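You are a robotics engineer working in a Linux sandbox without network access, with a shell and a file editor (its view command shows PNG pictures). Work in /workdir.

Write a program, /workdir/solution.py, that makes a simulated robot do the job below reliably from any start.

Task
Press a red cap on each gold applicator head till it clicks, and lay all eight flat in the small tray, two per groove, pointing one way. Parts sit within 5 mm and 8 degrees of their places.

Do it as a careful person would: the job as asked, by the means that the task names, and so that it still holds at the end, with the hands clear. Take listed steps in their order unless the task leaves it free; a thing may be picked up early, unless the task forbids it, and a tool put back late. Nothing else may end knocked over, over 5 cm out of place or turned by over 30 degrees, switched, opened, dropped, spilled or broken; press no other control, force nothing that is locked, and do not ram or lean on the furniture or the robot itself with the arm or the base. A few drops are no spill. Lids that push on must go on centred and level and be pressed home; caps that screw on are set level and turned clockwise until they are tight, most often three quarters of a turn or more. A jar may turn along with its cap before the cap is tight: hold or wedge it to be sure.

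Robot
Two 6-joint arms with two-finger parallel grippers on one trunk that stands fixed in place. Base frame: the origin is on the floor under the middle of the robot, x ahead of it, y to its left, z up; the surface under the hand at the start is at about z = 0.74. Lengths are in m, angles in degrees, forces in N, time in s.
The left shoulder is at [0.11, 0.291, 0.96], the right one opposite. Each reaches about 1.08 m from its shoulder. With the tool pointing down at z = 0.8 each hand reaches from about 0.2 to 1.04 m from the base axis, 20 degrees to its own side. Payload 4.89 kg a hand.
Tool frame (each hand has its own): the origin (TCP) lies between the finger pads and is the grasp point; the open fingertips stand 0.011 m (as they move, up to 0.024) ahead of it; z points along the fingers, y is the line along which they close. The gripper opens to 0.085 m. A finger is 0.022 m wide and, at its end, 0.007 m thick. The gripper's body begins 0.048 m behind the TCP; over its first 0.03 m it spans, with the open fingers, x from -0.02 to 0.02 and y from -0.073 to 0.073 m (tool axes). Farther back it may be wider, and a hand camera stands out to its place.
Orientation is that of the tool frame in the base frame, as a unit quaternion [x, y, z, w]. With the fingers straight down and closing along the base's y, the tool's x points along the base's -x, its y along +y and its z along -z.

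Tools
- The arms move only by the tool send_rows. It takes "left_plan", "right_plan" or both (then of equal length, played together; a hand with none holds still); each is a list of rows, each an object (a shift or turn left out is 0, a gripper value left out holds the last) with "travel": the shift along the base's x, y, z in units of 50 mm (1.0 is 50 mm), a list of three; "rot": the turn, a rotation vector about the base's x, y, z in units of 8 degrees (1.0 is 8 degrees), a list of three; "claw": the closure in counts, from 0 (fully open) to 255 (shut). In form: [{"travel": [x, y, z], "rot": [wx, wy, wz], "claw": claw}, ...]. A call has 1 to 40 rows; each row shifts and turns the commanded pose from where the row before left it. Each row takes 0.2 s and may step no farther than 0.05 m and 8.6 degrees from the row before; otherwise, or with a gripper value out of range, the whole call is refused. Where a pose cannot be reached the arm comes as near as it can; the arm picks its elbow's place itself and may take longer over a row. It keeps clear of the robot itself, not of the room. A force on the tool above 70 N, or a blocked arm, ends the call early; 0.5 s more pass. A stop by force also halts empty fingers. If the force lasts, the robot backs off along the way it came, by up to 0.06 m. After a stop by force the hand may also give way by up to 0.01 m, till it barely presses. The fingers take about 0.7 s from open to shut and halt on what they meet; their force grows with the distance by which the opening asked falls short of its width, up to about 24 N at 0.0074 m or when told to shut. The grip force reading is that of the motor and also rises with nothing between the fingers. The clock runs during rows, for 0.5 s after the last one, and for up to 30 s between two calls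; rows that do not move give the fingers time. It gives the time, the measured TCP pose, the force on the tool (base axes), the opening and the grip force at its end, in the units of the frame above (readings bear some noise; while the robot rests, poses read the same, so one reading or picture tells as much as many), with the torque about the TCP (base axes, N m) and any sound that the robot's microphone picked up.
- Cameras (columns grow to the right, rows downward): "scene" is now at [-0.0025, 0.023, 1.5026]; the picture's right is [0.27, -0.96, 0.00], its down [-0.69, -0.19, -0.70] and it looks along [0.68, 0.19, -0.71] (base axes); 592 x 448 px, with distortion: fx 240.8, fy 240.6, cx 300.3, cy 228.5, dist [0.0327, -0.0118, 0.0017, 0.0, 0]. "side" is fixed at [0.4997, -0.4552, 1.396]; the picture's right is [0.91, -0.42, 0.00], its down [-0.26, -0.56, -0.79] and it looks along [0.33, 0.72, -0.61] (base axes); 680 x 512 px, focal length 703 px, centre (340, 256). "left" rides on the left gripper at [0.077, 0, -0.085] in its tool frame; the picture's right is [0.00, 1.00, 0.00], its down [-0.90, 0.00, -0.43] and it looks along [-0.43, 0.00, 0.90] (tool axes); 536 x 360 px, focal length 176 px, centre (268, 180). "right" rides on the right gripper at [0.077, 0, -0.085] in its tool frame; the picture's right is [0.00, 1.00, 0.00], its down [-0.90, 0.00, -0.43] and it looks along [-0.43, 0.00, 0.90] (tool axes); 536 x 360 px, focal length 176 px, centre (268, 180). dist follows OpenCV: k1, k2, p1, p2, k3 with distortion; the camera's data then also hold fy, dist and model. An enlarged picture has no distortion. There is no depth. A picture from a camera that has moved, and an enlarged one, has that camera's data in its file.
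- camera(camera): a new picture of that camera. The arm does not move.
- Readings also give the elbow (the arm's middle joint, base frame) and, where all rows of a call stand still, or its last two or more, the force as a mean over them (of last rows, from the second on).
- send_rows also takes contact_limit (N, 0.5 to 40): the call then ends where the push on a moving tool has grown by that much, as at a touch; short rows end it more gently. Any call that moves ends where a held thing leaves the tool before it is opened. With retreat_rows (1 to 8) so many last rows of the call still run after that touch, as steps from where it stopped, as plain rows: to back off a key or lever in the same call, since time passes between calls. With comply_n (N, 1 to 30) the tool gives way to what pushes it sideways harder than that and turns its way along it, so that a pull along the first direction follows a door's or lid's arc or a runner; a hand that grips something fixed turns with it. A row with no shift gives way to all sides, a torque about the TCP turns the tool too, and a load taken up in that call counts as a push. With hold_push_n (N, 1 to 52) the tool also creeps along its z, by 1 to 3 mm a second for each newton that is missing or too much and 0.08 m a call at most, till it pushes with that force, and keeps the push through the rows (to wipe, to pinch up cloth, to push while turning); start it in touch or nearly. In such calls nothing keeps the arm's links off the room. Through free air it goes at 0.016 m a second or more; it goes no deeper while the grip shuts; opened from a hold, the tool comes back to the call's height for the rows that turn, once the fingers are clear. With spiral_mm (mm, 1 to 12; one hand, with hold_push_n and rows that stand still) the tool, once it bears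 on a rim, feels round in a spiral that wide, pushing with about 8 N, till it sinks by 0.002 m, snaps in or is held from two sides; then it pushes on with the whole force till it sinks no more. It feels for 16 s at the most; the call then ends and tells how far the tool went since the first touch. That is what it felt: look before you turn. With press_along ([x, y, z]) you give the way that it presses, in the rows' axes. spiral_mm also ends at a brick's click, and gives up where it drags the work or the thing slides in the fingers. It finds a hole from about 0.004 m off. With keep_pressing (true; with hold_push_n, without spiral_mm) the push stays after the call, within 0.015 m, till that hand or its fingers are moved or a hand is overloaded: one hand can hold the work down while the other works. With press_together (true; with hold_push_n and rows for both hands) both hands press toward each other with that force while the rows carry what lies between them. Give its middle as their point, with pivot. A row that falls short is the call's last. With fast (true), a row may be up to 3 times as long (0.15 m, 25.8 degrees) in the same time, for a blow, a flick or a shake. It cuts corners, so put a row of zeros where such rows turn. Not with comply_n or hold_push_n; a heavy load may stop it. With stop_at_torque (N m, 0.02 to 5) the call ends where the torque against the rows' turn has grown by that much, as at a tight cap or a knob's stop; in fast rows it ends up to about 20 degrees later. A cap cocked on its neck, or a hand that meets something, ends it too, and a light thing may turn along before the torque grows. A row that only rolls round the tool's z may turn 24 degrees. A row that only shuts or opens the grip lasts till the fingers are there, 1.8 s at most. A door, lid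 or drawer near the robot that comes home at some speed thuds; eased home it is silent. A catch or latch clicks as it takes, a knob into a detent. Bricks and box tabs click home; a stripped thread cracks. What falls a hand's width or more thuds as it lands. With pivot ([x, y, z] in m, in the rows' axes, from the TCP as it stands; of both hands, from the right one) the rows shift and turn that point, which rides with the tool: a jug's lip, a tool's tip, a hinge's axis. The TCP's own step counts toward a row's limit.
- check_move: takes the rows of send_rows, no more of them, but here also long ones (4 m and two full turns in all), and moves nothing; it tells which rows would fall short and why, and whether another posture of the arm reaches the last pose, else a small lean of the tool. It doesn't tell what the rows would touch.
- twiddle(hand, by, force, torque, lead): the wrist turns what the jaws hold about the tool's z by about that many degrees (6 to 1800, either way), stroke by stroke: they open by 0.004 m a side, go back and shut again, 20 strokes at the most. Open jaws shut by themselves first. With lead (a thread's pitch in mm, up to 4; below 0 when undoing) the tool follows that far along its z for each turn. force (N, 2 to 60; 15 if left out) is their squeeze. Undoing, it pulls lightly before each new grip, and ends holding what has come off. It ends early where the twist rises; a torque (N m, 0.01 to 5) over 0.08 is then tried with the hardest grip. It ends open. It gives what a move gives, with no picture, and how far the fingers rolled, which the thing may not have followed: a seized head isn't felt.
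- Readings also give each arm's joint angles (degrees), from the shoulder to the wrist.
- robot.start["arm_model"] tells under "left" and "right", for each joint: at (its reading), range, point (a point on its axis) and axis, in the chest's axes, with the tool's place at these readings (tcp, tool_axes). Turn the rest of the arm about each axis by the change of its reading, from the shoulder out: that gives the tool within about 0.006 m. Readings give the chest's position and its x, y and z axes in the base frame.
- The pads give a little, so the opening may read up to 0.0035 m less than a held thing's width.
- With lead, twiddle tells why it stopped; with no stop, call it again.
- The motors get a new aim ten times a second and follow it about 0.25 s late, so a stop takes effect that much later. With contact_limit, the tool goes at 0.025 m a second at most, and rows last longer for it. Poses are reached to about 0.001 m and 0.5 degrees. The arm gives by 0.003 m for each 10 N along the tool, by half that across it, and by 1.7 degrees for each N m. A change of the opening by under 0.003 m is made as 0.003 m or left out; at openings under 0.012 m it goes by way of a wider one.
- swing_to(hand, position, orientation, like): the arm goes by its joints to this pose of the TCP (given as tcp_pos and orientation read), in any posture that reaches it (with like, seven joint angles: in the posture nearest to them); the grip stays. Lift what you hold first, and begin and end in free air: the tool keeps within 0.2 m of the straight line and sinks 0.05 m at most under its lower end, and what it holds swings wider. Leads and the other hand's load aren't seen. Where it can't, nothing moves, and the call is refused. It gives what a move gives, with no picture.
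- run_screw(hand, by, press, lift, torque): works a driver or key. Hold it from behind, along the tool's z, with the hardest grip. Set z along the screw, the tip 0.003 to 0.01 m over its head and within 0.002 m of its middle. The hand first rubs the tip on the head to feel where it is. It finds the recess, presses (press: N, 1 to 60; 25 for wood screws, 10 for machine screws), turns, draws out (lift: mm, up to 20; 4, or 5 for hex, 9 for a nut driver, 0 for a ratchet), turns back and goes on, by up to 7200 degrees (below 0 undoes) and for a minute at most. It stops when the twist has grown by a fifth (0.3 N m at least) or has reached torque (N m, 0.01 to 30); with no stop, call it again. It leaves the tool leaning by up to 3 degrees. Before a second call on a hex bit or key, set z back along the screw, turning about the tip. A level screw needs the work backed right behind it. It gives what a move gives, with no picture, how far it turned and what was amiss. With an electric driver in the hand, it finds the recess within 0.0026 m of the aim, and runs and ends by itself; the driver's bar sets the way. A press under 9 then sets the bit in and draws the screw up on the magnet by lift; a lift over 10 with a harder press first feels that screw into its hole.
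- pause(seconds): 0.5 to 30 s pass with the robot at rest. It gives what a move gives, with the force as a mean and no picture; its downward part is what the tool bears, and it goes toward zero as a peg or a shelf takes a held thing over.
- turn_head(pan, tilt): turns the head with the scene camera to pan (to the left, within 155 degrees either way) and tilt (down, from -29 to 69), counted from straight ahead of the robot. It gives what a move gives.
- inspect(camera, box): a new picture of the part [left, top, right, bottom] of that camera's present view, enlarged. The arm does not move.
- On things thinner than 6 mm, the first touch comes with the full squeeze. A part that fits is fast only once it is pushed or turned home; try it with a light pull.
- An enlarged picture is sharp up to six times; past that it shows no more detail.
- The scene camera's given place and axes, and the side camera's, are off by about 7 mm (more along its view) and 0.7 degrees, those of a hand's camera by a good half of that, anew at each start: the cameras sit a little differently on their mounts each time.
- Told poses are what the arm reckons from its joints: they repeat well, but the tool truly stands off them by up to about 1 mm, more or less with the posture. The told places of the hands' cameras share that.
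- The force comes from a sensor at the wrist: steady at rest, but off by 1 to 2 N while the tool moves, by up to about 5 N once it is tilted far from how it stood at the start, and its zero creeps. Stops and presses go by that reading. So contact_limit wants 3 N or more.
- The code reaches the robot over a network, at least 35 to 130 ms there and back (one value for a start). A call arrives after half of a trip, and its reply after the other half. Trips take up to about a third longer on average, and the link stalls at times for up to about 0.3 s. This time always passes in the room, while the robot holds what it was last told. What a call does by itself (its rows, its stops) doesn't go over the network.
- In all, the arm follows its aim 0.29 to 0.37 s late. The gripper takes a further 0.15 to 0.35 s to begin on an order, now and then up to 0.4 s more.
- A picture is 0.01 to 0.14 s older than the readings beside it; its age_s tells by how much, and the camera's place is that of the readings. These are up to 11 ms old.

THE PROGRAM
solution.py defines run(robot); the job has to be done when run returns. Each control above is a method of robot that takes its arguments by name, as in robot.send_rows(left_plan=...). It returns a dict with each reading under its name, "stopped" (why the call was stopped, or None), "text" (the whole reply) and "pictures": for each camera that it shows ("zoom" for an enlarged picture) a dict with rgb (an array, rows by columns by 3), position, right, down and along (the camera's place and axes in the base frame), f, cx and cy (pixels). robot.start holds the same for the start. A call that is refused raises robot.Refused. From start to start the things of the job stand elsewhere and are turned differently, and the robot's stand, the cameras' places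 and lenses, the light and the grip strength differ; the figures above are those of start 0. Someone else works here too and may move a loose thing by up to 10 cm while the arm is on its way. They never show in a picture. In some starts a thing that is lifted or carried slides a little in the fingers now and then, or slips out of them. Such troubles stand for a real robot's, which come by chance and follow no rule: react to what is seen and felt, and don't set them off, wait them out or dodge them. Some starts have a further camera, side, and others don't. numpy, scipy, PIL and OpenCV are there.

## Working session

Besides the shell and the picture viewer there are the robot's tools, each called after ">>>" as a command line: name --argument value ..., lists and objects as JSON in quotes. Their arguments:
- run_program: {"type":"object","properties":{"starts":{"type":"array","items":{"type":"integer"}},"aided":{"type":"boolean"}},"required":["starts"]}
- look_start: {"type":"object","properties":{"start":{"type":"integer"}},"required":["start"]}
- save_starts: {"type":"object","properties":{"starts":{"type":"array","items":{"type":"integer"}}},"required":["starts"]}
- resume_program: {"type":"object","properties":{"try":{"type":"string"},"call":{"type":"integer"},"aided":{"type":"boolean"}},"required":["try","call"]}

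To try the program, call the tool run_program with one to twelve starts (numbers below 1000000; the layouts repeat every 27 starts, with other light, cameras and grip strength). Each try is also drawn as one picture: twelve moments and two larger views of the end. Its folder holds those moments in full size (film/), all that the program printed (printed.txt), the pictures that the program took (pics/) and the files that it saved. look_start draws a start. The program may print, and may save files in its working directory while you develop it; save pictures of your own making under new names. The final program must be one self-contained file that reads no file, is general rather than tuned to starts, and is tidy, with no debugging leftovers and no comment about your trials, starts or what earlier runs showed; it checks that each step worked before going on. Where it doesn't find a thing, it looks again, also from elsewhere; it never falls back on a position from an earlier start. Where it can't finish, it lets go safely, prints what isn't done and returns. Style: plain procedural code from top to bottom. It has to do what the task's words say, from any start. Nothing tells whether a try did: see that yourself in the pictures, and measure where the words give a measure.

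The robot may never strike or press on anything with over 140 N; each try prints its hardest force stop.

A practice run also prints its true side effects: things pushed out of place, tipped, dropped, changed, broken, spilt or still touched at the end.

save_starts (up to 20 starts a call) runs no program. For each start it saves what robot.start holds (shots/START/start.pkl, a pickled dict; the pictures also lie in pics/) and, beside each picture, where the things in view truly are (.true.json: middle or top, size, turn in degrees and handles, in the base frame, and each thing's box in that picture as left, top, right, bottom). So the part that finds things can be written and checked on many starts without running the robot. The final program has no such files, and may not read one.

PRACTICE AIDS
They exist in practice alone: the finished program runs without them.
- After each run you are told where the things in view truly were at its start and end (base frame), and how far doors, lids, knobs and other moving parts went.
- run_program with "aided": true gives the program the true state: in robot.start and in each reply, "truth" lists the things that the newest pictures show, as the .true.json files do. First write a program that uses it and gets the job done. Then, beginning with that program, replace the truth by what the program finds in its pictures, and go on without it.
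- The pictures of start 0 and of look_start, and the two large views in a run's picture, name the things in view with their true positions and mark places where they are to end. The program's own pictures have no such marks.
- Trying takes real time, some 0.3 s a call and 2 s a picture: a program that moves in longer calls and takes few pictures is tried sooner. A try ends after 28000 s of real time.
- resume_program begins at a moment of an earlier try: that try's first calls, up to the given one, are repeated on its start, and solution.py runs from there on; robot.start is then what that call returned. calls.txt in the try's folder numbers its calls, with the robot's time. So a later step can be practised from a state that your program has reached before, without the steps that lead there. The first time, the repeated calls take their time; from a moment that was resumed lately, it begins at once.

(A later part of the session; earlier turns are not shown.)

```bash
cd /workdir && sed -n 330,760p dev/main.py
```

```text
def set_gap(job, gap):
    send(job, [{'claw': claw_for(gap)}])


def raised(job, tool, gap, straight_up=False):
    """The pose drawn back till fingers and load clear everything low on the table."""
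    tops = [points_of(part)[:, 2].max() + 0.008 * (state_of(job, part) == 'astray') for part in job.parts]
    top = max([job.table + 0.028] + tops) + 0.007
    lowest = apply(tool, tip_corners(gap))[:, 2].min()
    if job.held:
        lowest = min(lowest, points_of(carried(job, tool))[:, 2].min())
    way = np.array([0, 0, 1.0]) if straight_up else -tool[:3, 2]
    return shift(*way * max(0.0, top - lowest) / way[2]) @ tool


def sweep(job, start, goal):
    """Poses from start to goal, turning the way round that the last joint allows."""
    leans = lean_of(start), lean_of(goal)
    level = [inv(spin(lean)) @ pose for lean, pose in zip(leans, (start, goal))]
    roll = arm_posture(job, goal)[1] - arm_posture(job, start)[1]
    yaw = roll + wrap(yaw_of(level[1]) - yaw_of(level[0]) - roll)
    offset = goal[:3, 3] - start[:3, 3]
    count = max(1, int(np.ceil(max(norm(offset) / 0.04, np.hypot(yaw, norm(leans[1] - leans[0])) / 8))))
    return [frame((spin(leans[0] + part * (leans[1] - leans[0])) @ turn(z=part * yaw) @ level[0])[:3, :3],
                  start[:3, 3] + part * offset) for part in np.arange(1, count + 1) / count]


def travel(job, goal, gap=None):
    """Rise clear, then go to a pose by a way that keeps off the wall and tall things."""
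    here = tool_pose(job)
    clear = raised(job, here, finger_gap(job), straight_up=job.held is not None)
    rows = rows_between(here, clear, 0.01) if clear[2, 3] > here[2, 3] + 0.001 else []
    paths = [sweep(job, clear, goal)]
    if min(room(job, pose) for pose in paths[0]) < min(0.0, room(job, clear), room(job, goal)):
        hub = np.r_[(job.tray.pose[:2, 3] * 4 + job.shoulder[:2]) / 5, max(clear[2, 3], goal[2, 3]) + 0.02]
        stops = [clear, frame(clear[:3, :3], hub), frame(goal[:3, :3], hub), goal]
        paths.append([pose for pair in zip(stops, stops[1:]) for pose in sweep(job, *pair)])
    path = [clear] + max(paths, key=lambda poses: min(room(job, pose) for pose in poses))
    onward = [row for pair in zip(path, path[1:]) for row in rows_between(*pair, 0.045)] + [{}]
    if gap is not None:
        onward[0]['claw'] = claw_for(gap)
    send(job, rows + onward)
    if norm(tool_pose(job)[:3, 3] - goal[:3, 3]) > 0.004:
        send(job, rows_between(tool_pose(job), goal, 0.02) + [{}])
    if norm(tool_pose(job)[:3, 3] - goal[:3, 3]) > 0.008:
        raise RuntimeError('the arm did not get to its pose')


def descend(job, goal, slow=0.005):
    """Line up, then go down gently till there or a touch; returns how much is missing."""
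    here = tool_pose(job)
    way = np.array([0, 0, 1.0]) if job.held else -goal[:3, 2]
    above = shift(*way * max(slow, (here[2, 3] - goal[2, 3]) / way[2])) @ goal
    near = shift(*way * slow) @ goal
    rows = rows_between(here, above, 0.005) + rows_between(above, near, 0.004) + rows_between(near, goal, 0.0012)
    touched = send(job, rows + [{}], contact_limit=4)
    missing = tool_pose(job)[2, 3] - goal[2, 3]
    if touched or missing > 0.0015:
        send(job, [{'travel': [0, 0, 0.0006 / 0.05]}, {}])
    return missing


def within_room(job, pose):
    """The pose, drawn toward the space before the shoulder as far as it has to be."""
    home = np.r_[job.shoulder[:2] + (0.45, -0.2), pose[2, 3]]
    options = [shift(*(home - pose[:3, 3]) * part) @ pose for part in np.arange(0, 1, 0.04)]
    return next((option for option in options if room(job, option) > 0.008), None)


# ---------------------------------------------------------------- seeing

def chroma(rgb):
    logs = np.log(cv2.GaussianBlur(rgb.astype(np.float32), (0, 0), 0.7) + 4)
    return logs[..., 0] - logs[..., 1], logs[..., 2] - logs[..., 1], logs[..., 1]


def colour_cast(u, v):
    """The camera's tint, from the bluest large area in view, which is the table."""
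    blue = v >= np.percentile(v, 94)
    for _ in range(3):
        middle = np.median(u[blue]), np.median(v[blue])
        off = np.hypot(u - middle[0], v - middle[1])
        blue = off <= max(0.07, off.min())
    return middle[0] + 0.215, middle[1] - 0.135


def camera_of(picture, mount):
    """A picture's camera, corrected by the mount's error (mm and degrees, camera axes)."""
    told = frame(np.c_[picture['right'], picture['down'], picture['along']], picture['position'])
    return SimpleNamespace(pose=told @ shift(*mount[:3] / 1000) @ spin(mount[3:]), f=picture['f'],
                           centre=np.array([picture['cx'], picture['cy']]) - 0.5, size=picture['rgb'].shape[1::-1])


def project(camera, points):
    local = (points - camera.pose[:3, 3]) @ camera.pose[:3, :3]
    return camera.centre + camera.f * local[..., :2] / np.maximum(local[..., 2:], 0.005)


def on_level(camera, pixels, height):
    rays = np.insert((pixels - camera.centre) / camera.f, 2, 1, axis=-1) @ camera.pose[:3, :3].T
    return camera.pose[:3, 3] + rays * (height - camera.pose[2, 3]) / np.minimum(rays[..., 2:], -0.05)


def pixel_size(camera, point):
    return (point - camera.pose[:3, 3]) @ camera.pose[:3, 2] / camera.f


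def sample(image, pixels):
    flat = cv2.remap(image.astype(np.float32), pixels.reshape(len(pixels), -1, 2).astype(np.float32), None,
                     cv2.INTER_LINEAR)
    return flat.reshape(pixels.shape[:-1] + image.shape[2:])


def grown(mask, radius):
    return cv2.distanceTransform((~mask).astype(np.uint8), cv2.DIST_L2, 3) <= radius


def silhouette(view, points):
    mask = np.zeros(view.camera.size[::-1], np.uint8)
    pixels = np.clip(np.round(project(view.camera, points)), -5000, 5000).astype(np.int32)
    return cv2.fillConvexPoly(mask, cv2.convexHull(pixels), 1) > 0


def look(job, points=None, border=0.0):
    """A picture enlarged round some points, with its pixels sorted by colour."""
    tool, gap = tool_pose(job), finger_gap(job)
    size = np.array(job.lens.size)
    low, high = np.zeros(2), size
    if points is not None:
        camera = SimpleNamespace(**dict(vars(job.lens), pose=tool @ job.lens.pose))
        pixels = np.clip(project(camera, points), 0, size)
        needed = np.ptp(pixels, axis=0) + 2 * border / pixel_size(camera, points.mean(0))
        extent = size * np.clip((needed / size).max(), 1 / 6, 1)
        low = np.clip((pixels.min(0) + pixels.max(0) - extent) / 2, 0, size - extent)
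        high = low + extent
    picture = job.robot.inspect(camera='left', box=[int(v) for v in np.r_[low, high]])['pictures']['zoom']
    view = SimpleNamespace(picture=picture, rgb=picture['rgb'], camera=camera_of(picture, job.mount))

    view.hidden = silhouette(view, apply(tool, corners((-0.04, 0.025), (-0.05, 0.05), (-0.06, -0.048))))
    half, tip = gap / 2, fingertip(gap)
    for side in (-1, 1):
        finger = corners((-0.012, 0.012), (side * (half - 0.001), side * (half + 0.014)), (tip - 0.04, tip + 0.001))
        link = corners((-0.019, 0.019), (side * half, side * (half + 0.03)), (-0.06, tip - 0.036))
        view.hidden |= silhouette(view, apply(tool, finger)) | silhouette(view, apply(tool, link))
    view.hidden[:2] = view.hidden[-2:] = view.hidden[:, :2] = view.hidden[:, -2:] = True

    u, v, light = chroma(view.rgb)
    shown = ~view.hidden
    if job.cast is None:
        job.cast = colour_cast(u[shown], v[shown])
    u, v = u - job.cast[0], v - job.cast[1]
    view.table = (v - u > 0.18) & (v > 0.03) & shown
    level = np.median(light[view.table]) if view.table.sum() > 500 else np.percentile(light, 80) - 0.4
    r, g, b = np.moveaxis(view.rgb / np.exp((job.cast[0], 0, job.cast[1])), -1, 0)
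    view.signals = {'red': r - g, 'gold': g - b, 'white': r - 0.5 * b}
    gold = (v < -0.2) & (u > -0.12) & (u < 0.15 - v)
    red = (u > 0.17) & (v > -0.2) & (ndimage.uniform_filter(r - g, 3) > 0.13 * np.exp(level)) & ~gold
    white = (v - u <= 0.18) & (v >= -0.2) & (u < 0.17) & (light > level - 0.7)
    view.masks = {colour: ndimage.binary_opening(mask & shown, np.ones((3, 3)))
                  for colour, mask in (('gold', gold), ('red', red), ('white', white))}
    view.apart, view.taken = [], {colour: np.zeros_like(shown) for colour in view.masks}
    return view


def set_apart(view, parts):
    """Mark the pixels of known parts, so that they don't count toward one that touches them."""
    view.apart = parts
    for part in parts:
        border = 0.0012 / pixel_size(view.camera, part.pose[:3, 3])
        for colour, group in pieces(part).items():
            view.taken[colour] |= grown(silhouette(view, group[0]), border)
    return view


def outline(view, colour, mask, beyond):
    """Points on a mask's edge where `beyond` lies outside it, to a part of a pixel."""
    found = [np.zeros((0, 2))]
    contours = cv2.findContours(mask.astype(np.uint8), cv2.RETR_EXTERNAL, cv2.CHAIN_APPROX_NONE)[0]
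    stride = max(1, sum(map(len, contours)) // 120)
    for contour in (c[:, 0].astype(float) for c in contours if len(c) >= 12):
        along = np.roll(contour, -3, 0) - np.roll(contour, 3, 0)
        normal = np.c_[-along[:, 1], along[:, 0]] / np.maximum(norm(along), 1e-6)[:, None]
        contour, normal = contour[::stride], normal[::stride]
        profile = sample(view.signals[colour], contour[:, None] + np.linspace(-3, 3, 13)[:, None] * normal[:, None])
        profile -= profile[:, -1:]
        inside = np.clip(profile / np.maximum(profile[:, :3].max(1, keepdims=True), 1), 0, 1)
        edge = contour + (np.maximum.accumulate(inside[:, ::-1], 1).sum(1, keepdims=True) / 2 - 3.25) * normal
        found.append(edge[sample(beyond, contour + 3 * normal) > 0.5])
    found = np.concatenate(found)
    if len(found) > 3:
        found = found[outside_hull(found, found) > -1 - 0.02 * np.sqrt(mask.sum())]
    return found


def outside_hull(pixels, hull_of):
    hull = hull_of[cv2.convexHull(hull_of.astype(np.float32), returnPoints=False)[:, 0]]
    edges = np.roll(hull, -1, 0) - hull
    normals = np.c_[edges[:, 1], -edges[:, 0]] / np.maximum(norm(edges), 1e-9)[:, None]
    return (pixels @ normals.T - (hull @ normals.T).max(0)).max(1)


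def trace(view, masks):
    """The free edges of a part's patches of colour, or None where too little shows."""
    covered = view.hidden | view.masks['red'] | view.masks['gold'] | masks.get('white', False)
    edges = {colour: outline(view, colour, mask, view.table if colour == 'white' else ~covered)
             for colour, mask in masks.items()}
    if any(len(points) < 6 for colour, points in edges.items() if colour != 'white'):
        return None
    edges = {colour: points for colour, points in edges.items() if len(points)}
    middle = np.argwhere(np.any([masks[colour] for colour in edges], axis=0)).mean(0)[::-1]
    return SimpleNamespace(camera=view.camera, table=view.table, edges=edges, middle=middle)


def patch_at(mask, region, reach):
    """The patch that overlaps a region most, with its splinters, cut off beyond reach."""
    labels, count = ndimage.label(mask)
    near = grown(region, reach)
    overlap, inside, total = (np.bincount(labels[m], minlength=count + 1) for m in (region, near, mask))
    chosen = (inside > 0.9 * total) & (overlap > 0.5 * total)
    score = overlap + 0.1 * inside ** 2 / np.maximum(total, 1)
    score[0] = 0
    chosen[score.argmax()], chosen[0] = True, False
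    return chosen[labels] & near


def off_tray(job, view):
    return ~grown(silhouette(view, points_of(job.tray)), 0.003 / pixel_size(view.camera, job.tray.pose[:3, 3]))


def tip_white(job, view):
    """The white that may be a head's tip: neither the tray nor a card that runs out of the picture."""
    white = view.masks['white'] & off_tray(job, view)
    labels = ndimage.label(white)[0]
    return white & ~np.isin(labels, np.r_[labels[3], labels[-4], labels[:, 3], labels[:, -4]])


def sight_of(job, view, part, slack):
    """The edges that belong to a part which lies within slack of its pose."""
    reach = slack / pixel_size(view.camera, part.pose[:3, 3])
    if part.kind == 'tray':
        patch = patch_at(view.masks['white'], silhouette(view, points_of(part)), reach)
        edges = outline(view, 'white', patch, view.table)
        sight = SimpleNamespace(camera=view.camera, table=view.table, edges={'white': edges})
        return sight if len(edges) >= 25 else None
    masks = dict(view.masks, white=tip_white(job, view))
    masks = {colour: mask & ~view.taken[colour] for colour, mask in masks.items()}
    return trace(view, {colour: patch_at(masks[colour], silhouette(view, np.concatenate(group)), reach)
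                        for colour, group in pieces(part).items()})


def misfits(sights, part):
    """How far each seen edge point lies outside the part's outline, in mm."""
    shapes, found = pieces(part), []
    for sight in sights:
        eye = sight.camera.pose[:3, 3]
        for colour, points in sight.edges.items():
            off = np.min([outside_hull(points, project(sight.camera, piece)) for piece in shapes[colour]], axis=0)
            if colour == 'red':
                # The end of a cap that faces the camera may look dark or grey instead of red.
                ends = shapes['red'][0][:24], shapes['red'][0][-24:]
                end = min(ends, key=lambda ring: norm(ring.mean(0) - eye))
                off = np.maximum(off, np.minimum(-outside_hull(points, project(sight.camera, end)), 0))
            found.append(off * 1000 * pixel_size(sight.camera, part.pose[:3, 3]))
    return np.concatenate(found)


def error_of(sights, part):
    """The mean misfit of the outline, raised where bare table shows inside it."""
    shapes, bare = sum(pieces(part).values(), []), 0.0
    for sight in sights:
        inside = np.any([silhouette(sight, shape) for shape in shapes], axis=0)
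        bare = max(bare, sight.table[inside].sum() / max(1, inside.sum()))
    return np.minimum(np.abs(misfits(sights, part)), 2.5).mean() + 10 * max(0.0, bare - 0.07)


def solve(residuals, count):
    """Robust least squares from zero, for unknowns in mm and degrees."""
    return least_squares(lambda x: residuals(x - 1), np.ones(count), loss='soft_l1', f_scale=0.3,
                         diff_step=1e-2, xtol=1e-3, ftol=1e-4, max_nfev=40).x - 1


def nudged(part, change, axes=np.eye(3)):
    """A copy of the part, shifted, turned and drawn out by seven numbers."""
    pose = frame(spin(axes @ change[3:6])[:3, :3] @ part.pose[:3, :3], part.pose[:3, 3] + axes @ change[:3] / 1000)
    return new_part(part.kind, pose, part.out + change[6] / 1000)


def fit(sights, part, freedoms, axes=np.eye(3)):
    """The part moved, in the given freedoms alone, onto its seen edges."""
    spread = np.eye(7)[freedoms + [6] * (part.kind == 'pair' and not part.clicked)]
    change = solve(lambda x: np.r_[misfits(sights, nudged(part, x @ spread, axes)), 0.03 * x], len(spread))
    result = nudged(part, change @ spread, axes)
    result.out = max(result.out, 0.0)
    result.error = error_of(sights, result)
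    return result


def refit(job, view, part, slack):
    """Follow a part on its surface from a rough pose; None where it doesn't show."""
    for reach in (slack, 0.003):
        sight = sight_of(job, view, part, reach)
        if sight is None:
            return None
        part = fit([sight], part, ON_PLANE)
    return part


def doubt(job, part):
    """The outline error, raised for poses in which a part is seldom or never found."""
    return part.error + 0.4 * (state_of(job, part) == 'astray') + 1.0 * sunk_in_tray(job, part)


def recognise(job, sights, kind):
    """The likeliest way a part lies or stands; given two views, leaning poses are tried too."""
    first = sights[0]
    place = on_level(first.camera, first.middle, job.table + 0.012)
    levels = [] if over_tray(job, place, -0.01) else [0.0]
    if over_tray(job, place, 0.01):
        levels += [GROOVE_FLOOR, TRAY_HEIGHT, GROOVE_FLOOR + THICKNESS]
    fits = []
    for level, posture in itertools.product(levels, resting(kind)):
        guesses = []
        for yaw in range(0, 180 if kind == 'cap' else 360, 20):
            guess = new_part(kind, shift(z=job.table + level) @ turn(z=yaw) @ posture)
            shown = np.concatenate([piece for colour in first.edges for piece in pieces(guess)[colour]])
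            middle = (shown.min(0) + shown.max(0)) / 2
            guess.pose = shift(*on_level(first.camera, first.middle, middle[2]) - middle) @ guess.pose
            guesses.append((np.abs(misfits(sights, guess)).mean(), yaw, guess))
        fits += [fit(sights, guess, ON_PLANE) for _, _, guess in sorted(guesses)[:2]]
    if len(sights) > 1:
        leaning = [fit(sights, part, ANY_WAY) for part in sorted(fits, key=lambda part: part.error)[:8]]
        fits += [part for part in leaning if state_of(job, part) == 'astray']
    return min(fits, key=lambda part: doubt(job, part))


def find_tray(job, view):
    """The white slab of the tray's size with table all round it in a picture, or None."""
    def plausible(tray):
        shape = silhouette(view, points_of(tray))
        ring = grown(shape, 0.012 / pixel_size(view.camera, tray.pose[:3, 3])) & ~shape
        return tray.error < 2 and view.table[ring].sum() > 0.65 * ring.sum()

    found = []
    whole = ndimage.binary_fill_holes(view.masks['white'])
    for contour in cv2.findContours(whole.astype(np.uint8), cv2.RETR_EXTERNAL, cv2.CHAIN_APPROX_NONE)[0]:
        rim = on_level(view.camera, contour[:, 0].astype(float), job.table + 0.012)[:, :2]
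        centre, size, yaw = cv2.minAreaRect(rim.astype(np.float32))
        if np.abs(np.sort(size)[::-1] / TRAY_HALF / 2 - 1).max() < 0.35:
            before = yaw_of(job.tray.pose) if job.tray else 0.0
            yaw = before + wrap(yaw + 90 * (size[0] < size[1]) - before, 180)
            found.append(refit(job, view, new_part('tray', shift(*centre, job.table) @ turn(z=yaw)), 0.04))
    return min((tray for tray in found if tray and plausible(tray)), key=lambda tray: tray.error, default=None)


def patches(job, view, colour):
    """The patches of one colour and a part's size on the table or tray that are no known part."""
    # A glint may cut right across a part, so narrow pale stripes are bridged.
    glint = 0.003 / pixel_size(view.camera, on_level(view.camera, np.divide(view.camera.size, 2), job.table))
    bridged = ~grown(~grown(view.masks[colour], glint), glint) & grown(view.masks['white'], 2) & ~view.table
    labels, count = ndimage.label((view.masks[colour] | bridged) & ~view.taken[colour])
    ground, found = view.table | ~off_tray(job, view), []
    for label in range(1, count + 1):
        mask = labels == label
        pixels = np.argwhere(mask)[:, ::-1].astype(float)
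        size = pixel_size(view.camera, on_level(view.camera, pixels.mean(0), job.table + 0.012))
        area = len(pixels) * size ** 2 * 1e6
        if not (60 < area < 1100 if colour == 'gold' else 220 < area < 4200):
            continue
        around = grown(mask, 0.014 / size) & ~(view.hidden | view.masks['red'] | view.masks['gold'])
        if ground[around].sum() < 0.4 * around.sum() or np.ptp(pixels, axis=0).max() * size > 0.06 + area * 2e-5:
            continue
        longest = (pixels - pixels.mean(0)) @ np.linalg.eigh(np.cov(pixels.T))[1][:, 1]
        for share in np.array_split(pixels[np.argsort(longest)].astype(int), max(1, int(area / 1300 + 0.35))):
            mask = np.zeros_like(mask)
            mask[share[:, 1], share[:, 0]] = True
            found.append(SimpleNamespace(mask=mask, size=size, whole=not (grown(mask, 0.01 / size) & view.hidden).any(),
                                         place=on_level(view.camera, share.mean(0), job.table + 0.012)))
    return [patch for patch in found if unknown(job, view, patch)]


def unknown(job, view, patch):
    return all(norm(points_of(part)[:, :2] - patch.place[:2]).min() > 0.009 for part in besides(job.parts, *view.apart))


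def find_parts(job, view):
    """Add the heads, caps and pairs that a picture shows whole to those known."""
    def identify(kind, **found):
        masks = {colour: patch.mask for colour, patch in found.items()}
        if kind == 'head':
            masks['white'] = patch_at(tip_white(job, view), grown(masks['gold'], 4), 0.03 / found['gold'].size)
        sight = trace(view, masks)
        return recognise(job, [sight], kind) if sight else new_part(kind, np.eye(4))

    golds, reds = (patches(job, view, colour) for colour in ('gold', 'red'))
    apart = np.array([[norm(gold.place - red.place) for red in reds] for gold in golds]).reshape(len(golds), len(reds))
    mates = {g: r for g, r in zip(*linear_sum_assignment(np.where(apart < 0.05, apart, 1.0))) if apart[g, r] < 0.05}
    groups = [(golds[g], reds[r]) for g, r in mates.items()]
    groups += [(gold, None) for g, gold in enumerate(golds) if g not in mates]
    groups += [(None, red) for r, red in enumerate(reds) if r not in mates.values()]
    for gold, red in groups:
        if not all(patch.whole for patch in (gold, red) if patch) or not unknown(job, view, red or gold):
            continue
        parts = ([identify('head', gold=gold)] if gold else []) + ([identify('cap', red=red)] if red else [])
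        if gold and red:
            pair = identify('pair', gold=gold, red=red)
            if pair.out < 0.024 and pair.error < np.mean([part.error for part in parts]) + 0.25:
                parts = [pair]
        job.parts += [part for part in parts if part.error < 1.6]


def find_in_tray(job, view, before):
    """Measure again the parts that lay in the grooves, then find what else the picture shows."""
    def lies_flat(part):
        return part and part.error < GOOD_FIT and part.out < 0.003 and state_of(job, part) != 'astray'

    job.parts = []
    for old in before:
        part = new_part(old.kind, job.tray.pose @ old.pose)
        guesses = [part]
        if part.kind == 'cap':
            # What was taken for a cap may be a pair whose collar was hidden.
            guesses = [new_part('pair', part.pose @ turn(z=angle) @ shift(-0.004)) for angle in (0, 180)] + guesses
        found = next(filter(lies_flat, (refit(job, view, guess, 0.003) for guess in guesses)), None)
        shape = silhouette(view, points_of(part))
        covered_by_red = part.kind == 'cap' and view.masks['red'][shape].sum() > 0.9 * shape.sum()
        if found or covered_by_red:
            job.parts.append(found or part)
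    find_parts(job, set_apart(view, list(job.parts)))
```

```bash
cd /workdir && sed -n 760,1300p dev/main.py; cat dev/shim.py
```

```text
def map_table(job, views):
    """Chart the bare table, low and tall things on it, and the wall along its left edge."""
    level = np.dstack([GRID, np.full(GRID.shape[:2], job.table)])
    bare = np.zeros(GRID.shape[:2], bool)
    for view in views:
        mask = view.table.copy()
        for part in job.parts + [job.tray]:
            mask |= grown(silhouette(view, points_of(part)), 0.007 / pixel_size(view.camera, part.pose[:3, 3]))
        bare |= sample(mask & ~view.hidden, project(view.camera, level)) > 0.5
    labels = ndimage.label(ndimage.binary_opening(ndimage.binary_closing(bare, np.ones((3, 3))), np.ones((3, 3))))[0]
    bare = labels == np.bincount(labels[labels > 0]).argmax()
    top = ndimage.binary_fill_holes(bare)
    behind_front = np.maximum.accumulate(top, axis=0)
    tall = np.maximum.accumulate(ndimage.binary_opening(behind_front & ~top, np.ones((9, 9))), axis=0)
    job.to_tall = (ndimage.distance_transform_edt(~tall) - ndimage.distance_transform_edt(tall)) * CELL
    job.bare = bare & ndimage.binary_erosion(top, iterations=8)
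    low = GRID[top & ~bare]
    job.clutter = np.c_[low, np.full(len(low), job.table + 0.028)]
    hull = cv2.convexHull(GRID[top].astype(np.float32))[:, 0]
    edges = np.roll(hull, -1, 0) - hull
    left = np.argmax(-edges[:, 0] - 2 * np.abs(edges[:, 1]))
    normal = np.array([edges[left, 1], -edges[left, 0]]) / norm(edges[left])
    job.wall = normal, normal @ hull[left]


def seek_tray(job):
    """Look for the tray from high up, from one place after another."""
    ahead = job.shoulder[:2] + (0.44, -0.2)
    for offset, pitch in (((0, 0), 0), ((0.1, 0), -20), ((0, -0.25), -10), ((-0.12, 0), 10)):
        goal = pointing_down((*ahead + offset, job.table + 0.4), 0, pitch)
        here = tool_pose(job)
        path = [here, shift(z=0.03) @ here, frame(here[:3, :3], goal[:3, 3])]
        path += sweep(job, path[-1], goal)
        rows = [row for pair in zip(path, path[1:]) for row in rows_between(*pair, 0.045)]
        send(job, rows + [{'claw': 0}, {}])
        view = look(job)
        tray = find_tray(job, view)
        if tray:
            job.tray = tray
            return view
    raise RuntimeError('the tray was not found')


def overlook(job, x, y, pitch):
    """A view from high up of the stretch of table at this offset from the tray."""
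    middle = job.tray.pose[:3, 3] + (x, y, 0)
    goal = within_room(job, pointing_down(middle + (0, 0, 0.33), 90, pitch))
    if goal is not None:
        travel(job, goal, OPEN)
    return look(job, middle + corners((-0.3, 0.3), (-0.2, 0.2), [0]))


def survey(job, wide=False):
    """Find the tray and all parts anew, and chart the table."""
    before = [] if wide else [new_part(part.kind, inv(job.tray.pose) @ part.pose) for part in settled(job)]
    view = overlook(job, 0, 0, 0)
    tray = find_tray(job, view)
    if tray is None:
        seek_tray(job)
    if tray is None or norm(tray.pose[:3, 3] - job.tray.pose[:3, 3]) > 0.04:
        job.tray = tray or job.tray
        view = overlook(job, 0, 0, 0)
    close = look(job, points_of(tray or job.tray), 0.04)
    job.tray = find_tray(job, close) or tray or job.tray
    find_in_tray(job, close, before)
    views = []
    others = [(0, 0.25, -15), (0, -0.25, 0)] + [(-0.15, -0.45, 0), (0.15, 0.15, 0), (0.15, -0.15, 0)] * wide
    for place in [None] + others:
        views.append(overlook(job, *place) if place else view)
        for patch in patches(job, views[-1], 'gold') + patches(job, views[-1], 'red'):
            if patch.whole and unknown(job, views[-1], patch):
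                find_parts(job, look(job, patch.place[None], 0.07))
    for part in job.parts:
        if part.kind == 'cap' and part.pose[2, 2] > 0.9 and part.pose[:3, 0] @ job.tray.pose[:3, 1] > 0:
            part.pose = part.pose @ turn(z=180)
    map_table(job, views)


def feel_table(job):
    """Touch a bare spot with shut fingers to learn the table's height."""
    space = np.minimum(free_space(job), 0.06) - 0.05 * norm(GRID - job.tray.pose[:2, 3])
    for cell in np.argsort(-space, axis=None)[:4000:10]:
        touch = pointing_down((*GRID.reshape(-1, 2)[cell], job.table + fingertip(0)), 0)
        if room(job, touch) > 0.02:
            travel(job, shift(z=0.04) @ touch, 0.0)
            missing = descend(job, shift(z=-0.008) @ touch, slow=0.014)
            if not 0.002 < missing < 0.013:
                break
            job.table += missing - 0.008
            job.tray.pose[2, 3] = job.table
            return
    raise RuntimeError('the table was not felt where it should be')


def calibrate(job):
    """Find how the camera truly sits on the hand from several views of the tray."""
    def residuals(x):
        tray = nudged(job.tray, x[6:] @ np.eye(7)[ON_PLANE])
        for view, sight in seen:
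            sight.camera = camera_of(view.picture, x[:6])
        return np.r_[misfits([sight for _, sight in seen], tray), x[3:6]]

    seen = []
    for yaw, pitch, height in ((0, 0, 0.09), (0, 20, 0.14), (-90, -15, 0.10), (-140, 0, 0.08), (-70, 10, 0.20),
                               (90, 20, 0.09), (135, 0, 0.08), (90, -12, 0.16)):
        goal = within_room(job, pointing_down(job.tray.pose[:3, 3] + (0, 0, height), yaw, pitch))
        if goal is not None:
            travel(job, goal, OPEN)
            view = look(job, points_of(job.tray), 0.02)
            seen.append((view, sight_of(job, view, job.tray, 0.03)))
    seen = [(view, sight) for view, sight in seen if sight]
    if len(seen) < 6:
        raise RuntimeError('the tray did not show in enough views')
    best = np.zeros(9)
    for _ in range(2):
        best = best + solve(lambda x: residuals(best + x), 9)
    residuals(best)
    tray = nudged(job.tray, best[6:] @ np.eye(7)[ON_PLANE])
    if np.mean([error_of([sight], tray) for _, sight in seen]) > GOOD_FIT:
        raise RuntimeError('the views of the tray disagree')
    job.mount, job.tray = best[:6], tray


def follow_tray(job):
    """Measure the tray again from close by; what lies in it moves along."""
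    tray = refit(job, look(job, points_of(job.tray), 0.015), job.tray, 0.015)
    if tray is None or tray.error > POOR_FIT or norm(points_of(tray) - points_of(job.tray)).max() > 0.012:
        raise RuntimeError('the tray is not where it was')
    for part in job.parts:
        if over_tray(job, part.pose[:3, 3]):
            part.pose = tray.pose @ inv(job.tray.pose) @ part.pose
    job.tray = tray


def find_mouth(view, cap):
    """Turn a cap's frame round if need be: its mouth shows dark and uneven, its closed end smooth."""
    eye = apply(inv(cap.pose), view.camera.pose[:3, 3])
    if (abs(eye[0]) - LENGTH['cap'] / 2) / norm(eye) < 0.2 or not view.table.any():
        return
    face = apply(cap.pose, ovals([(np.sign(eye[0]) * 21, width, width / 2) for width in (12, 16, 20, 23)], 2.4))
    blue = cv2.GaussianBlur(view.rgb[..., 2], (0, 0), 1)
    dark, bright = np.percentile(sample(blue, project(view.camera, face)), (18, 85))
    if (dark ** 2 < 0.19 * bright * np.median(blue[view.table])) != (eye[0] < 0):
        cap.pose = cap.pose @ turn(z=180)
    cap.mouth_known = True


def examine(job, part):
    """Measure a part from close by, from two sides unless it plainly lies flat."""
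    beneath = settled(job) if state_of(job, part) == 'astray' else []
    view = set_apart(look(job, points_of(part), 0.018), beneath)
    found = refit(job, view, part, 0.012)
    if found is None:
        raise RuntimeError('a %s is not where it was' % part.kind)
    sights = [sight_of(job, view, found, 0.015)]
    if sights[0] and found.error > GOOD_FIT:
        found = min(found, recognise(job, sights, part.kind), key=lambda option: doubt(job, option))
    if sights[0] and not job.held and (found.error > GOOD_FIT or state_of(job, found) == 'astray'):
        about = shift(*found.pose[:3, 3])
        options = [about @ turn(z=angle) @ inv(about) @ shift(z=0.015) @ tool_pose(job) for angle in (90, -90, 50, -50)]
        aside = next((option for option in options if room(job, option) > 0), None)
        if aside is not None:
            travel(job, aside)
            sights.append(sight_of(job, set_apart(look(job, points_of(found), 0.018), beneath), found, 0.015))
        if len(sights) > 1 and sights[1]:
            found = recognise(job, sights, part.kind)
    if found.error > POOR_FIT:
        raise RuntimeError('what lies there does not look like a %s' % part.kind)
    if found.out > 0.026:
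        raise RuntimeError('a head is not in its cap')
    if state_of(job, part) in ('groove', 'placed') and norm(found.pose[:3, 3] - part.pose[:3, 3]) > 0.012:
        raise RuntimeError('things in the tray have moved')
    if part.kind == 'cap' and found.pose[:3, 0] @ part.pose[:3, 0] < 0:
        found.pose = found.pose @ turn(z=180)
    part.mouth_known &= bool(found.pose[:3, 0] @ part.pose[:3, 0] > 0.8)
    part.pose = found.pose if found.pose[2, 2] > -0.1 else found.pose @ turn(x=180)
    part.out, part.error = 0.0 if part.clicked else found.out, found.error
    if part.kind == 'cap' and not part.mouth_known:
        find_mouth(view, part)


# ---------------------------------------------------------------- grasping

def holds(part, purpose):
    """Ways to hold a part: closing axis, width, point on its x, least and wanted depth, cost."""
    middle = -0.012 if part.kind == 'head' else 0.0
    if purpose == 'insert':
        return [(1, WIDTH, -LENGTH['head'] / 2, 0.002, 0.0045, 0)]
    if purpose == 'lay':
        return [(1, WIDTH, 0.0, 0.002, 0.0025, 0)]
    if purpose == 'squeeze':
        return [(0, length(part), 0.0, 0.004, 0.007, 0)]
    # A head's tip is round and lies low, so it easily pops out of a hold from end to end.
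    least, cost = (0.002, 35) if part.kind == 'head' else (-0.005, 6)
    return [(1, WIDTH, middle, 0.0015, 0.005, 0), (2, THICKNESS, middle, 0.002, 0.005, 8),
            (0, length(part), 0.0, least, 0.005, cost)]


def spare_height(job, tool, gap, widest=None):
    """How high the fingertips stand over the table or tray under them."""
    tips = apply(tool, tip_corners(gap, widest))
    return (tips[:, 2] - job.table - TRAY_HEIGHT * over_tray(job, tips, 0.001)).min()


def plan_grasp(job, part, purpose, then=()):
    """The best grasp of a part that also lets the hand bring it to the poses `then`."""
    rough = purpose == 'move'
    here, near, options = tool_pose(job), obstacles(job, part), []
    for hold, sign in itertools.product(holds(part, purpose), (1, -1)):
        closing = sign * part.pose[:3, hold[0]]
        if abs(closing[2]) > 0.6:
            continue
        down = closing[2] * closing - (0, 0, 1)
        down /= norm(down)
        square = frame(np.c_[np.cross(closing, down), closing, down], apply(part.pose, [hold[2], 0, 0]))
        base = hold[5] + 0.01 * norm(turn_between(here, square))
        base += 4 * (purpose == 'insert' and square[:3, 0] @ part.pose[:3, 0] < 0)
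        base += 25 * sum(norm(tool[:2, 3] - square[:2, 3]) < 0.02 and abs(tool[:3, 1] @ closing) > 0.8
                         for tool in job.failed_grasps)
        rolls, twists = (0, -4, 4, -8, 8) if rough else (0,), (0, -15, 15, -30, 30) if rough else (0,)
        for pitch, roll in itertools.product(range(-35, 36, 5), rolls):
            tool = square @ turn(x=roll) @ turn(y=pitch)
            slants = np.degrees(np.arccos(np.minimum(np.abs(tool[:3, 2] @ np.c_[(0, 0, 1), part.pose[:3, 2]]), 1)))
            for twist, margin in itertools.product(twists, (0.014, 0.0055)):
                cost = base + 0.008 * slants @ slants + 1.2 * abs(roll) + 0.4 * abs(twist) + 3 * (margin < 0.01)
                options.append((cost, len(options), hold, tool, roll, twist, margin))
    best = None
    for cost, _, (_, width, _, least, wanted, _), square, roll, twist, margin in sorted(options):
        if best and cost >= best.cost:
            break
        opening = min(OPEN, width + margin + 0.0005 * abs(twist))
        advance = shift(z=wanted - fingertip(width))
        tool = square @ turn(z=twist) @ advance
        short = max(0.0, 0.0013 - spare_height(job, tool, width, opening)) / -tool[2, 2]
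        if wanted - short < least + width / 3 * np.radians(abs(roll)) or opening < width + 0.005:
            continue
        tool = tool @ shift(z=-short)
        grip = inv(square @ advance @ shift(z=-short)) @ part.pose
        spare = min(room(job, pose) for pose in [tool, tool @ shift(z=-0.035)] + [goal @ inv(grip) for goal in then])
        if spare < 0:
            continue
        clear = clearance(tool @ shift(z=fingertip(width) - fingertip(opening)), opening, near)
        cost += 400 * max(0.0, 0.02 - spare) + 3000 * max(0.0, 0.004 - clear) + 30 * (clear < 0)
        if (rough or clear > 0.001) and (best is None or cost < best.cost):
            best = SimpleNamespace(cost=cost, tool=tool, grip=grip, opening=opening, width=width)
    return best


def approach(job, part, purpose, then=()):
    """Hover over a part and look at it; its grasp, or None if it is no longer fit for it."""
    grasp, state = plan_grasp(job, part, purpose, then), state_of(job, part)
    if grasp:
        travel(job, raised(job, grasp.tool, grasp.opening), grasp.opening)
    else:
        hover = within_room(job, pointing_down(part.pose[:3, 3] + (0, 0, 0.07), 0))
        if hover is None:
            raise RuntimeError('a %s cannot be reached' % part.kind)
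        travel(job, hover, OPEN)
    examine(job, part)
    return plan_grasp(job, part, purpose, then) if state_of(job, part) == state else None


def straddle(job, grasp):
    """Bring the open fingers down round the part."""
    hover, here = raised(job, grasp.tool, grasp.opening), tool_pose(job)
    if norm(hover[:3, 3] - here[:3, 3]) > 0.01 or norm(turn_between(here, hover)) > 6:
        travel(job, hover, grasp.opening)
    elif abs(finger_gap(job) - grasp.opening) > 0.003:
        set_gap(job, grasp.opening)
    if descend(job, grasp.tool) > 0.002:
        job.failed_grasps.append(grasp.tool)
        raise RuntimeError('the fingers met something on the way down')


def take(job, part, grasp, tolerance):
    """Grip a part and make sure by the opening that it is held."""
    straddle(job, grasp)
    off = (inv(tool_pose(job)) @ grasp.tool)[:3, 3]
    asked = grasp.width - 0.0055
    set_gap(job, asked)
    if not grasp.width - 0.0042 < finger_gap(job) < grasp.width + tolerance:
        job.failed_grasps.append(grasp.tool)
        set_gap(job, grasp.opening)
        raise RuntimeError('the grip on a %s failed' % part.kind)
    job.parts = besides(job.parts, part)
    job.held = SimpleNamespace(part=part, grip=shift(off[0], 0, off[2]) @ grasp.grip, asked=asked, taken_at=grasp.tool)


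def carried(job, tool):
    part = new_part(job.held.part.kind, tool @ job.held.grip, job.held.part.out)
    part.clicked = True
    return part


def check_hold(job):
    """See whether the part has slid in the fingers, and allow for it."""
    tool = tool_pose(job)
    expected = carried(job, tool)
< truncated lines 301-327 >
...2)
    if len(heads):
        remote = remote + 0.4 * norm(places[:, None] - heads).min(1)
    for place in job.troubles:
        remote = remote + 0.1 * (norm(places - place) < 0.04)
    # After each hitch things are laid another way round, so that it does not repeat itself.
    yaw, yaws = yaw + 50 * len(job.troubles), np.arange(-180, 180, 30)
    widths = np.array([lane_width(space, places, yaw + change) for change in yaws])
    cost = remote + 0.0004 * np.abs(yaws)[:, None] + 5 * np.maximum(0.05 - widths, 0) + 1.0 * (widths < 0.038)
    for index in np.argsort(cost, axis=None)[:6000]:
        change, place = np.unravel_index(index, cost.shape)
        spot = shift(*places[place], job.table) @ turn(z=yaw + yaws[change])
        if all(room(job, spot @ pointing_down((x, 0, 0.028), 180)) > 0.02 for x in (-0.075, 0)):
            yield spot


def laying_flat(job, most_lean):
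    """The tool over a spot where the held part lies as flat as this much lean allows."""
    tool = lying(job.held.part.kind) @ inv(job.held.grip)
    lean = lean_of(tool)
    tool = spin(-lean * max(0.0, 1 - most_lean / max(norm(lean), 1))) @ tool
    lowest = min(points_of(carried(job, tool))[:, 2].min(), apply(tool, tip_corners(finger_gap(job)))[:, 2].min())
    return shift(z=-lowest - 0.002) @ tool


def put_down(job):
    """Lay what the hand holds flat on a bare spot of the table."""
    if job.held.grip[2, 2] > 0:
        job.held.grip = job.held.grip @ turn(x=180)
    tools = [laying_flat(job, lean) for lean in (25, 20, 15, 10, 0)]
    tool = next((tool for tool in tools if apply(tool, HAND[-8:])[:, 2].min() > 0.041), tools[-1])
    for attempt in range(3):
        now = carried(job, tool_pose(job)).pose
        spot = next((s for s in work_spots(job, now[:3, 3], yaw_of(now)) if room(job, s @ tool) > 0.01), None)
        if spot is None:
            raise RuntimeError('there is no room to put a part down')
        travel(job, raised(job, spot @ tool, finger_gap(job), straight_up=True))
        if descend(job, spot @ tool) < 0.008 or attempt == 2:
            return let_go(job, spot @ lying(job.held.part.kind), 0.012)
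        job.bare &= norm(GRID - spot[:2, 3]) > 0.05


def put_down_here(job):
    """Lower the hand till what it holds touches, and let go."""
    here = tool_pose(job)
    try:
        descend(job, shift(z=job.table - 0.002 - points_of(carried(job, here))[:, 2].min()) @ here, slow=0.02)
    finally:
        if job.held:
            let_go(job, carried(job, tool_pose(job)).pose, 0.012)


def free_hand(job):
    """Set down anything still held, on a bare spot if that can be done."""
    for way in (put_down, put_down_here):
        try:
            if job.held:
                way(job)
        except (*HITCHES, job.robot.Refused) as hitch:
            print('Hitch:', hitch)


# ---------------------------------------------------------------- the steps of the job

def hitches_at(job, part):
    return sum(norm(part.pose[:2, 3] - place) < 0.02 for place in job.troubles)


def way_out(job, part):
    """The shift that takes a part toward the most open stretch of table."""
    # The fingertips slide off a head's sloping top unless they draw it collar first.
    angles = range(115, 246, 10) if part.kind == 'head' else range(0, 360, 10)
    ways = np.array([turn(z=yaw_of(part.pose) + angle)[:3, 0] for angle in angles])
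    ahead = cells(part.pose[:3, 3] + ways[:, None] * np.arange(0.02, 0.07, 0.01)[:, None])
    space = np.minimum(free_space(job, part)[ahead], 0.04) + np.minimum(job.to_tall[ahead], 0.12)
    return shift(*0.04 * ways[space.sum(1).argmax()])


def draw_out(job, part):
    """Press the shut fingertips lightly on a hemmed-in part and draw it into the open."""
    way = way_out(job, part)
    crest = np.r_[apply(part.pose, [-0.016 * (part.kind == 'head'), 0, 0])[:2], points_of(part)[:, 2].max()]
    options = [pointing_down(crest, yaw, pitch) @ shift(z=-fingertip(0))
               for pitch in (0, 10, -10, 20, -20) for yaw in sorted(range(-180, 180, 30), key=abs)]
    tool = next((tool for tool in options if min(room(job, tool), room(job, way @ tool)) > 0), None)
    if tool is None:
        raise RuntimeError('a %s cannot be reached' % part.kind)
    travel(job, raised(job, tool, 0.0), 0.0)
    descend(job, tool @ shift(z=0.004), slow=0.01)
    send(job, [{}] + rows_between(tool_pose(job), way @ tool_pose(job), 0.003), hold_push_n=3)
    part.pose = way @ part.pose


def move_aside(job, part):
    """Bring a part from a groove or an awkward place to a bare spot."""
    state = state_of(job, part)
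    grasp = approach(job, part, 'move')
    # Where every grasp is awkward, drawing the part out and grasping it are tried by turns.
    awkward = grasp is None or (grasp.cost > AWKWARD_GRASP and hitches_at(job, part) % 2 == 0)
    if awkward and state_of(job, part) == state and not over_tray(job, part.pose[:3, 3]):
        draw_out(job, part)
    elif grasp:
        take(job, part, grasp, 0.015)
        put_down(job)


def check_cap(job, cap):
    """Look at a cap along its length to see how it lies and which end is open."""
    approach(job, cap, 'lay')
    if not cap.mouth_known and state_of(job, cap) == 'table':
        raise RuntimeError('the mouth of a cap does not show')


def entry_poses(cap):
    """The head before the cap's mouth, and slid in as far as the cap lets it."""
    before = -(LENGTH['cap'] + LENGTH['head']) / 2 - 0.008
    return [cap.pose @ shift(before), cap.pose @ shift(-0.003)]


def insert(job, head, cap):
    """Take a head by its collar and slide it into a lying cap."""
    grasp = approach(job, head, 'insert', entry_poses(cap))
    if grasp is None:
        return
    take(job, head, grasp, 0.002)
    travel(job, raised(job, entry_poses(cap)[0] @ inv(job.held.grip), WIDTH, straight_up=True))
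    check_hold(job)
    if job.held.grip[0, 0] > 0:
        examine(job, cap)
    start, end = (pose @ inv(job.held.grip) for pose in entry_poses(cap))
    if state_of(job, cap) != 'table' or not cap.mouth_known or room(job, start) < -0.004:
        raise RuntimeError('the cap does not lie ready for the head')
    if not 0.0015 < descend(job, shift(z=-0.0045) @ start, slow=0.0085) < 0.0095:
        raise RuntimeError('the head did not come down on the table')
    here = tool_pose(job)
    end[2, 3] = here[2, 3]
    if send(job, rows_between(here, end, 0.004) + [{}], contact_limit=8):
        send(job, [{}])
    job.parts = besides(job.parts, cap)
    reached = inv(cap.pose) @ carried(job, tool_pose(job)).pose
    job.held.part = new_part('pair', cap.pose, 0.004)
    let_go(job, cap.pose @ shift(reached[0, 3] + (length(job.held.part) - LENGTH['head']) / 2), 0.010)


def squeeze(job, pair):
    """Press cap and head together end to end till they click."""
    grasp = approach(job, pair, 'squeeze')
    if grasp is None:
        return
    straddle(job, grasp)
    for _ in range(2):
        set_gap(job, 0.0)
        spare = finger_gap(job) - LENGTH['pair']
        pair.clicked = -0.002 < spare < (0.0012 if 'snap' in job.reading['text'] else 0.0008)
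        set_gap(job, min(OPEN, max(finger_gap(job), LENGTH['pair']) + 0.012))
        if pair.clicked:
            pair.out = 0.0
            return
    raise RuntimeError('a cap did not click')


def free_slot(job):
    """A place in a groove that holds no bare cap, beside a finished part if there is one."""
    slots = []
    for groove in range(len(GROOVES)):
        inside = in_groove(job, groove)
        if len(inside) == 1 and state_of(job, inside[0]) == 'placed':
            other = (inv(job.tray.pose) @ inside[0].pose)[1, 3]
            slots.insert(0, (groove, (other - 3 * np.sign(other) * SLOT) / 2))
        elif not inside:
            slots.append((groove, SLOT))
    return slots[0] if slots else None


def lay(job, pair, slot):
    """Take a finished part by its sides and lower it into its place."""
    grasp = approach(job, pair, 'lay', [slot_pose(job, *slot)])
    if grasp is None:
        return
    take(job, pair, grasp, 0.002)
    travel(job, raised(job, slot_pose(job, *slot) @ inv(job.held.grip), WIDTH, straight_up=True))
    follow_tray(job)
    check_hold(job)
    tool = slot_pose(job, *slot) @ inv(job.held.grip)
    tool = shift(z=max(0.0, 0.0008 - spare_height(job, tool, WIDTH))) @ tool
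    if descend(job, tool) > 0.003:
        raise RuntimeError('the part did not go down into its groove')
    let_go(job, slot_pose(job, *slot), 0.008)
    travel(job, raised(job, tool_pose(job), finger_gap(job)))
    examine(job, pair)


def next_step(job):
    """The most pressing step with its arguments, or None when nothing is left to do."""
    def among(kinds, *states):
        found = [p for p in job.parts if p.kind in kinds and state_of(job, p) in states and hitches_at(job, p) < 5]
        return sorted(found, key=lambda p: hitches_at(job, p))

    def fits(part, purpose, then=()):
        return hitches_at(job, part) < 2 and plan_grasp(job, part, purpose, then) is not None

    for part in among(LENGTH, 'astray') + among(['pair'], 'groove'):
        return move_aside, part
    slot = free_slot(job)
    for pair in among(['pair'], 'table'):
        if not pair.clicked:
            return (squeeze, pair) if fits(pair, 'squeeze') else (move_aside, pair)
        if slot:
            return (lay, pair, slot) if fits(pair, 'lay', [slot_pose(job, *slot)]) else (move_aside, pair)
    heads = among(['head'], 'table')
    for cap in among(['cap'], 'table') if heads else []:
        if not cap.mouth_known:
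            return (check_cap, cap) if fits(cap, 'lay') else (move_aside, cap)
        start = entry_poses(cap)[0] @ pointing_down((-0.022, 0, 0.02), 180)
        if (lane_width(free_space(job, cap), cap.pose[:2, 3], yaw_of(cap.pose)) < 0.03


# ======== development shim ========
import time as _time, traceback as _tb, pickle as _pk
np.set_printoptions(precision=1,suppress=True,linewidth=200)
_LOG=[]; _N=[0]; _J=[None]
def _log(*a):
    j=_J[0]; _LOG.append('%6.1f p%03d '%(j.reading['t'] if j else 0,_N[0])+' '.join(str(x) for x in a))
def _ps(p):
    return '%s%s yaw %.1f up %.2f out %.1f err %.2f'%(p.kind,p.pose[:3,3]*1000,yaw_of(p.pose),p.pose[2,2],p.out*1000,p.error)
def _wrap(name,after=None,before=None):
    f=globals()[name]
    def g(job,*a,**k):
        _J[0]=job; t=_time.process_time()
        b=before(job,*a,**k) if before else None
        try: r=f(job,*a,**k)
        except HITCHES as e:
            if not hasattr(e,'seen'): e.seen=1; _log('!! in',name,':',e,'' if isinstance(e,RuntimeError) else _tb.format_exc())
            raise
        if after: after(job,r,b,_time.process_time()-t,*a,**k)
        return r
    g.__name__=name
    globals()[name]=g
def _send(job,r,b,dt,rows,**k):
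    if job.reading['t']>2600: raise KeyError('too long')
    x=[l for l in job.reading['text'].split('\n') if 'heard' in l or 'short' in l or 'reach' in l]
    if x or (job.reading['stopped'] and not k): _log('   send',job.reading['stopped'],x)
_wrap('send',_send)
_REC=[]; _TRUTH=[None]
import copy as _cp, sys as _sys
def _look(job,r,b,dt,*a,**k):
    _N[0]+=1
    _REC.append(_cp.deepcopy(dict(n=_N[0],who=_sys._getframe(2).f_code.co_name,reading={k:v for k,v in job.reading.items() if k not in('pictures','truth')},mount=job.mount,cast=job.cast,tray=job.tray,table=job.table,held=job.held,parts=job.parts,truth=_TRUTH[0],subject=_SUBJ[0])))
_SUBJ=[None]
def _true(p):
    if not _TRUTH[0]: return ''
    c=apply(p.pose,[length(p)/2-0.021,0,0]) if p.kind=='pair' else p.pose[:3,3]
    T=[t for t in _TRUTH[0] if ('head' if p.kind=='head' else 'tray' if p.kind=='tray' else 'cap') in t['name'] and 'centre' in t]
    if not T: return ''
    t=min(T,key=lambda t:norm(c-t['centre']))
    return ' TRUE-est %s dyaw %.1f tilt %d (est %.0f)'%((t['centre']-c)*1000,wrap(t['yaw']-yaw_of(p.pose),90),t['tilt'],np.degrees(np.arccos(p.pose[2,0])))
class _Proxy:
    def __init__(s,r): s.r=r
    def __getattr__(s,n): return getattr(s.r,n)
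    def inspect(s,**k):
        x=s.r.inspect(**k); _TRUTH[0]=x.get('truth'); return x
_wrap('look',_look)
_wrap('travel')
_wrap('descend',lambda job,r,b,dt,goal,**k:_log('   descend missing %.1f'%(r*1000),'err',(tool_pose(job)[:3,3]-goal[:3,3])*1000,'F',job.reading['left_wrist_force']))
_wrap('set_gap',lambda job,r,b,dt,gap:_log('   gap asked %.1f got %.1f force %.1f'%(gap*1000,finger_gap(job)*1000,job.reading['left_grasp_force'])))
_wrap('examine',lambda job,r,b,dt,p:_log('  examine',_ps(p),state_of(job,p),'moved',(p.pose[:3,3]-b[:3,3])*1000,'%.1f'%norm(turn_between(b,p.pose)),'mouth' if p.mouth_known else '',_true(p)),lambda job,p:(_SUBJ.__setitem__(0,p),p.pose.copy())[1])
_wrap('follow_tray',lambda job,r,b,dt:_log('  tray',_ps(job.tray),'moved',(job.tray.pose[:3,3]-b[:3,3])*1000,'%.2f'%norm(turn_between(b,job.tray.pose)),_true(job.tray)),lambda job:job.tray.pose.copy())
_wrap('feel_table',lambda job,r,b,dt:_log('table %.1f'%(job.table*1000)))
_wrap('calibrate',lambda job,r,b,dt:_log('calibrated',np.round(job.mount,2).tolist(),_ps(job.tray),'cpu %.1f'%dt))
def _survey(job,r,b,dt,**k):
    _log('SURVEY',_ps(job.tray),'wall',job.wall[0]*100,'%.3f'%job.wall[1],{c:sum(p.kind==c for p in job.parts) for c in LENGTH},'cpu %.1f'%dt)
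    for p in job.parts: _log('      ',_ps(p),state_of(job,p))
    im=np.dstack([job.bare*120+80*(job.to_tall<0),job.bare*120,job.bare*200]).astype('u1')
    im[cells(job.clutter)]=(255,255,0)
    for p in [job.tray]+job.parts: im[cells(points_of(p))]={'tray':(255,255,255),'cap':(255,0,0),'head':(255,200,0),'pair':(0,255,0),'rider':(0,255,255)}[p.kind]
    im[np.abs(GRID@job.wall[0]-job.wall[1])<0.002]=(255,0,255)
    cv2.imwrite('map%03d.png'%_N[0],im[::-1,::-1,::-1])
_wrap('survey',_survey)
_wrap('seek_tray',lambda job,r,b,dt:_log('seek',_ps(job.tray)))
def _st(job,r,b,dt,g): pass
_wrap('straddle',None,lambda job,g:_log('  grasp cost %.1f open %.1f lean'%(getattr(g,'cost',0),g.opening*1000),lean_of(g.tool)[:2],'roll %.0f room %.0f'%(arm_posture(job,g.tool)[1],room(job,g.tool)*1000),'q7',job.reading['left_joint angles'][-1]))
_wrap('take'); _wrap('put_down',lambda job,r,b,dt:_log('  put',_ps(job.parts[-1])))
def _hold(job,r,b,dt):
    d=inv(b)@job.held.grip; e=carried(job,tool_pose(job))
    _log('  hold',e.kind,'slide',d[:3,3]*1000,'turn',turn_between(np.eye(4),d),'errs',_ERRS[-2:],_true(e))
_ERRS=[]; _fit=fit
def fit(*a,**k):
    r=_fit(*a,**k); _ERRS.append(round(float(r.error),2)); return r
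_wrap('check_hold',_hold,lambda job:job.held.grip)
for _n in ('draw_out','spread','move_aside','check_cap','insert','squeeze','lay'):
    _wrap(_n,None,lambda job,p,*a,_n=_n:_log(_n.upper(),_ps(p),state_of(job,p)))
_run=run
def run(robot):
    t=_time.time()
    try: _run(_Proxy(robot))
    except Exception: _LOG.append(_tb.format_exc()); print(_tb.format_exc()[-600:])
    _log('real %.0f cpu %.0f'%(_time.time()-t,_time.process_time()))
    _pk.dump(_REC,open('rec.pkl','wb'))
    open('log.txt','w').write('\n'.join(_LOG)+'\n')
```

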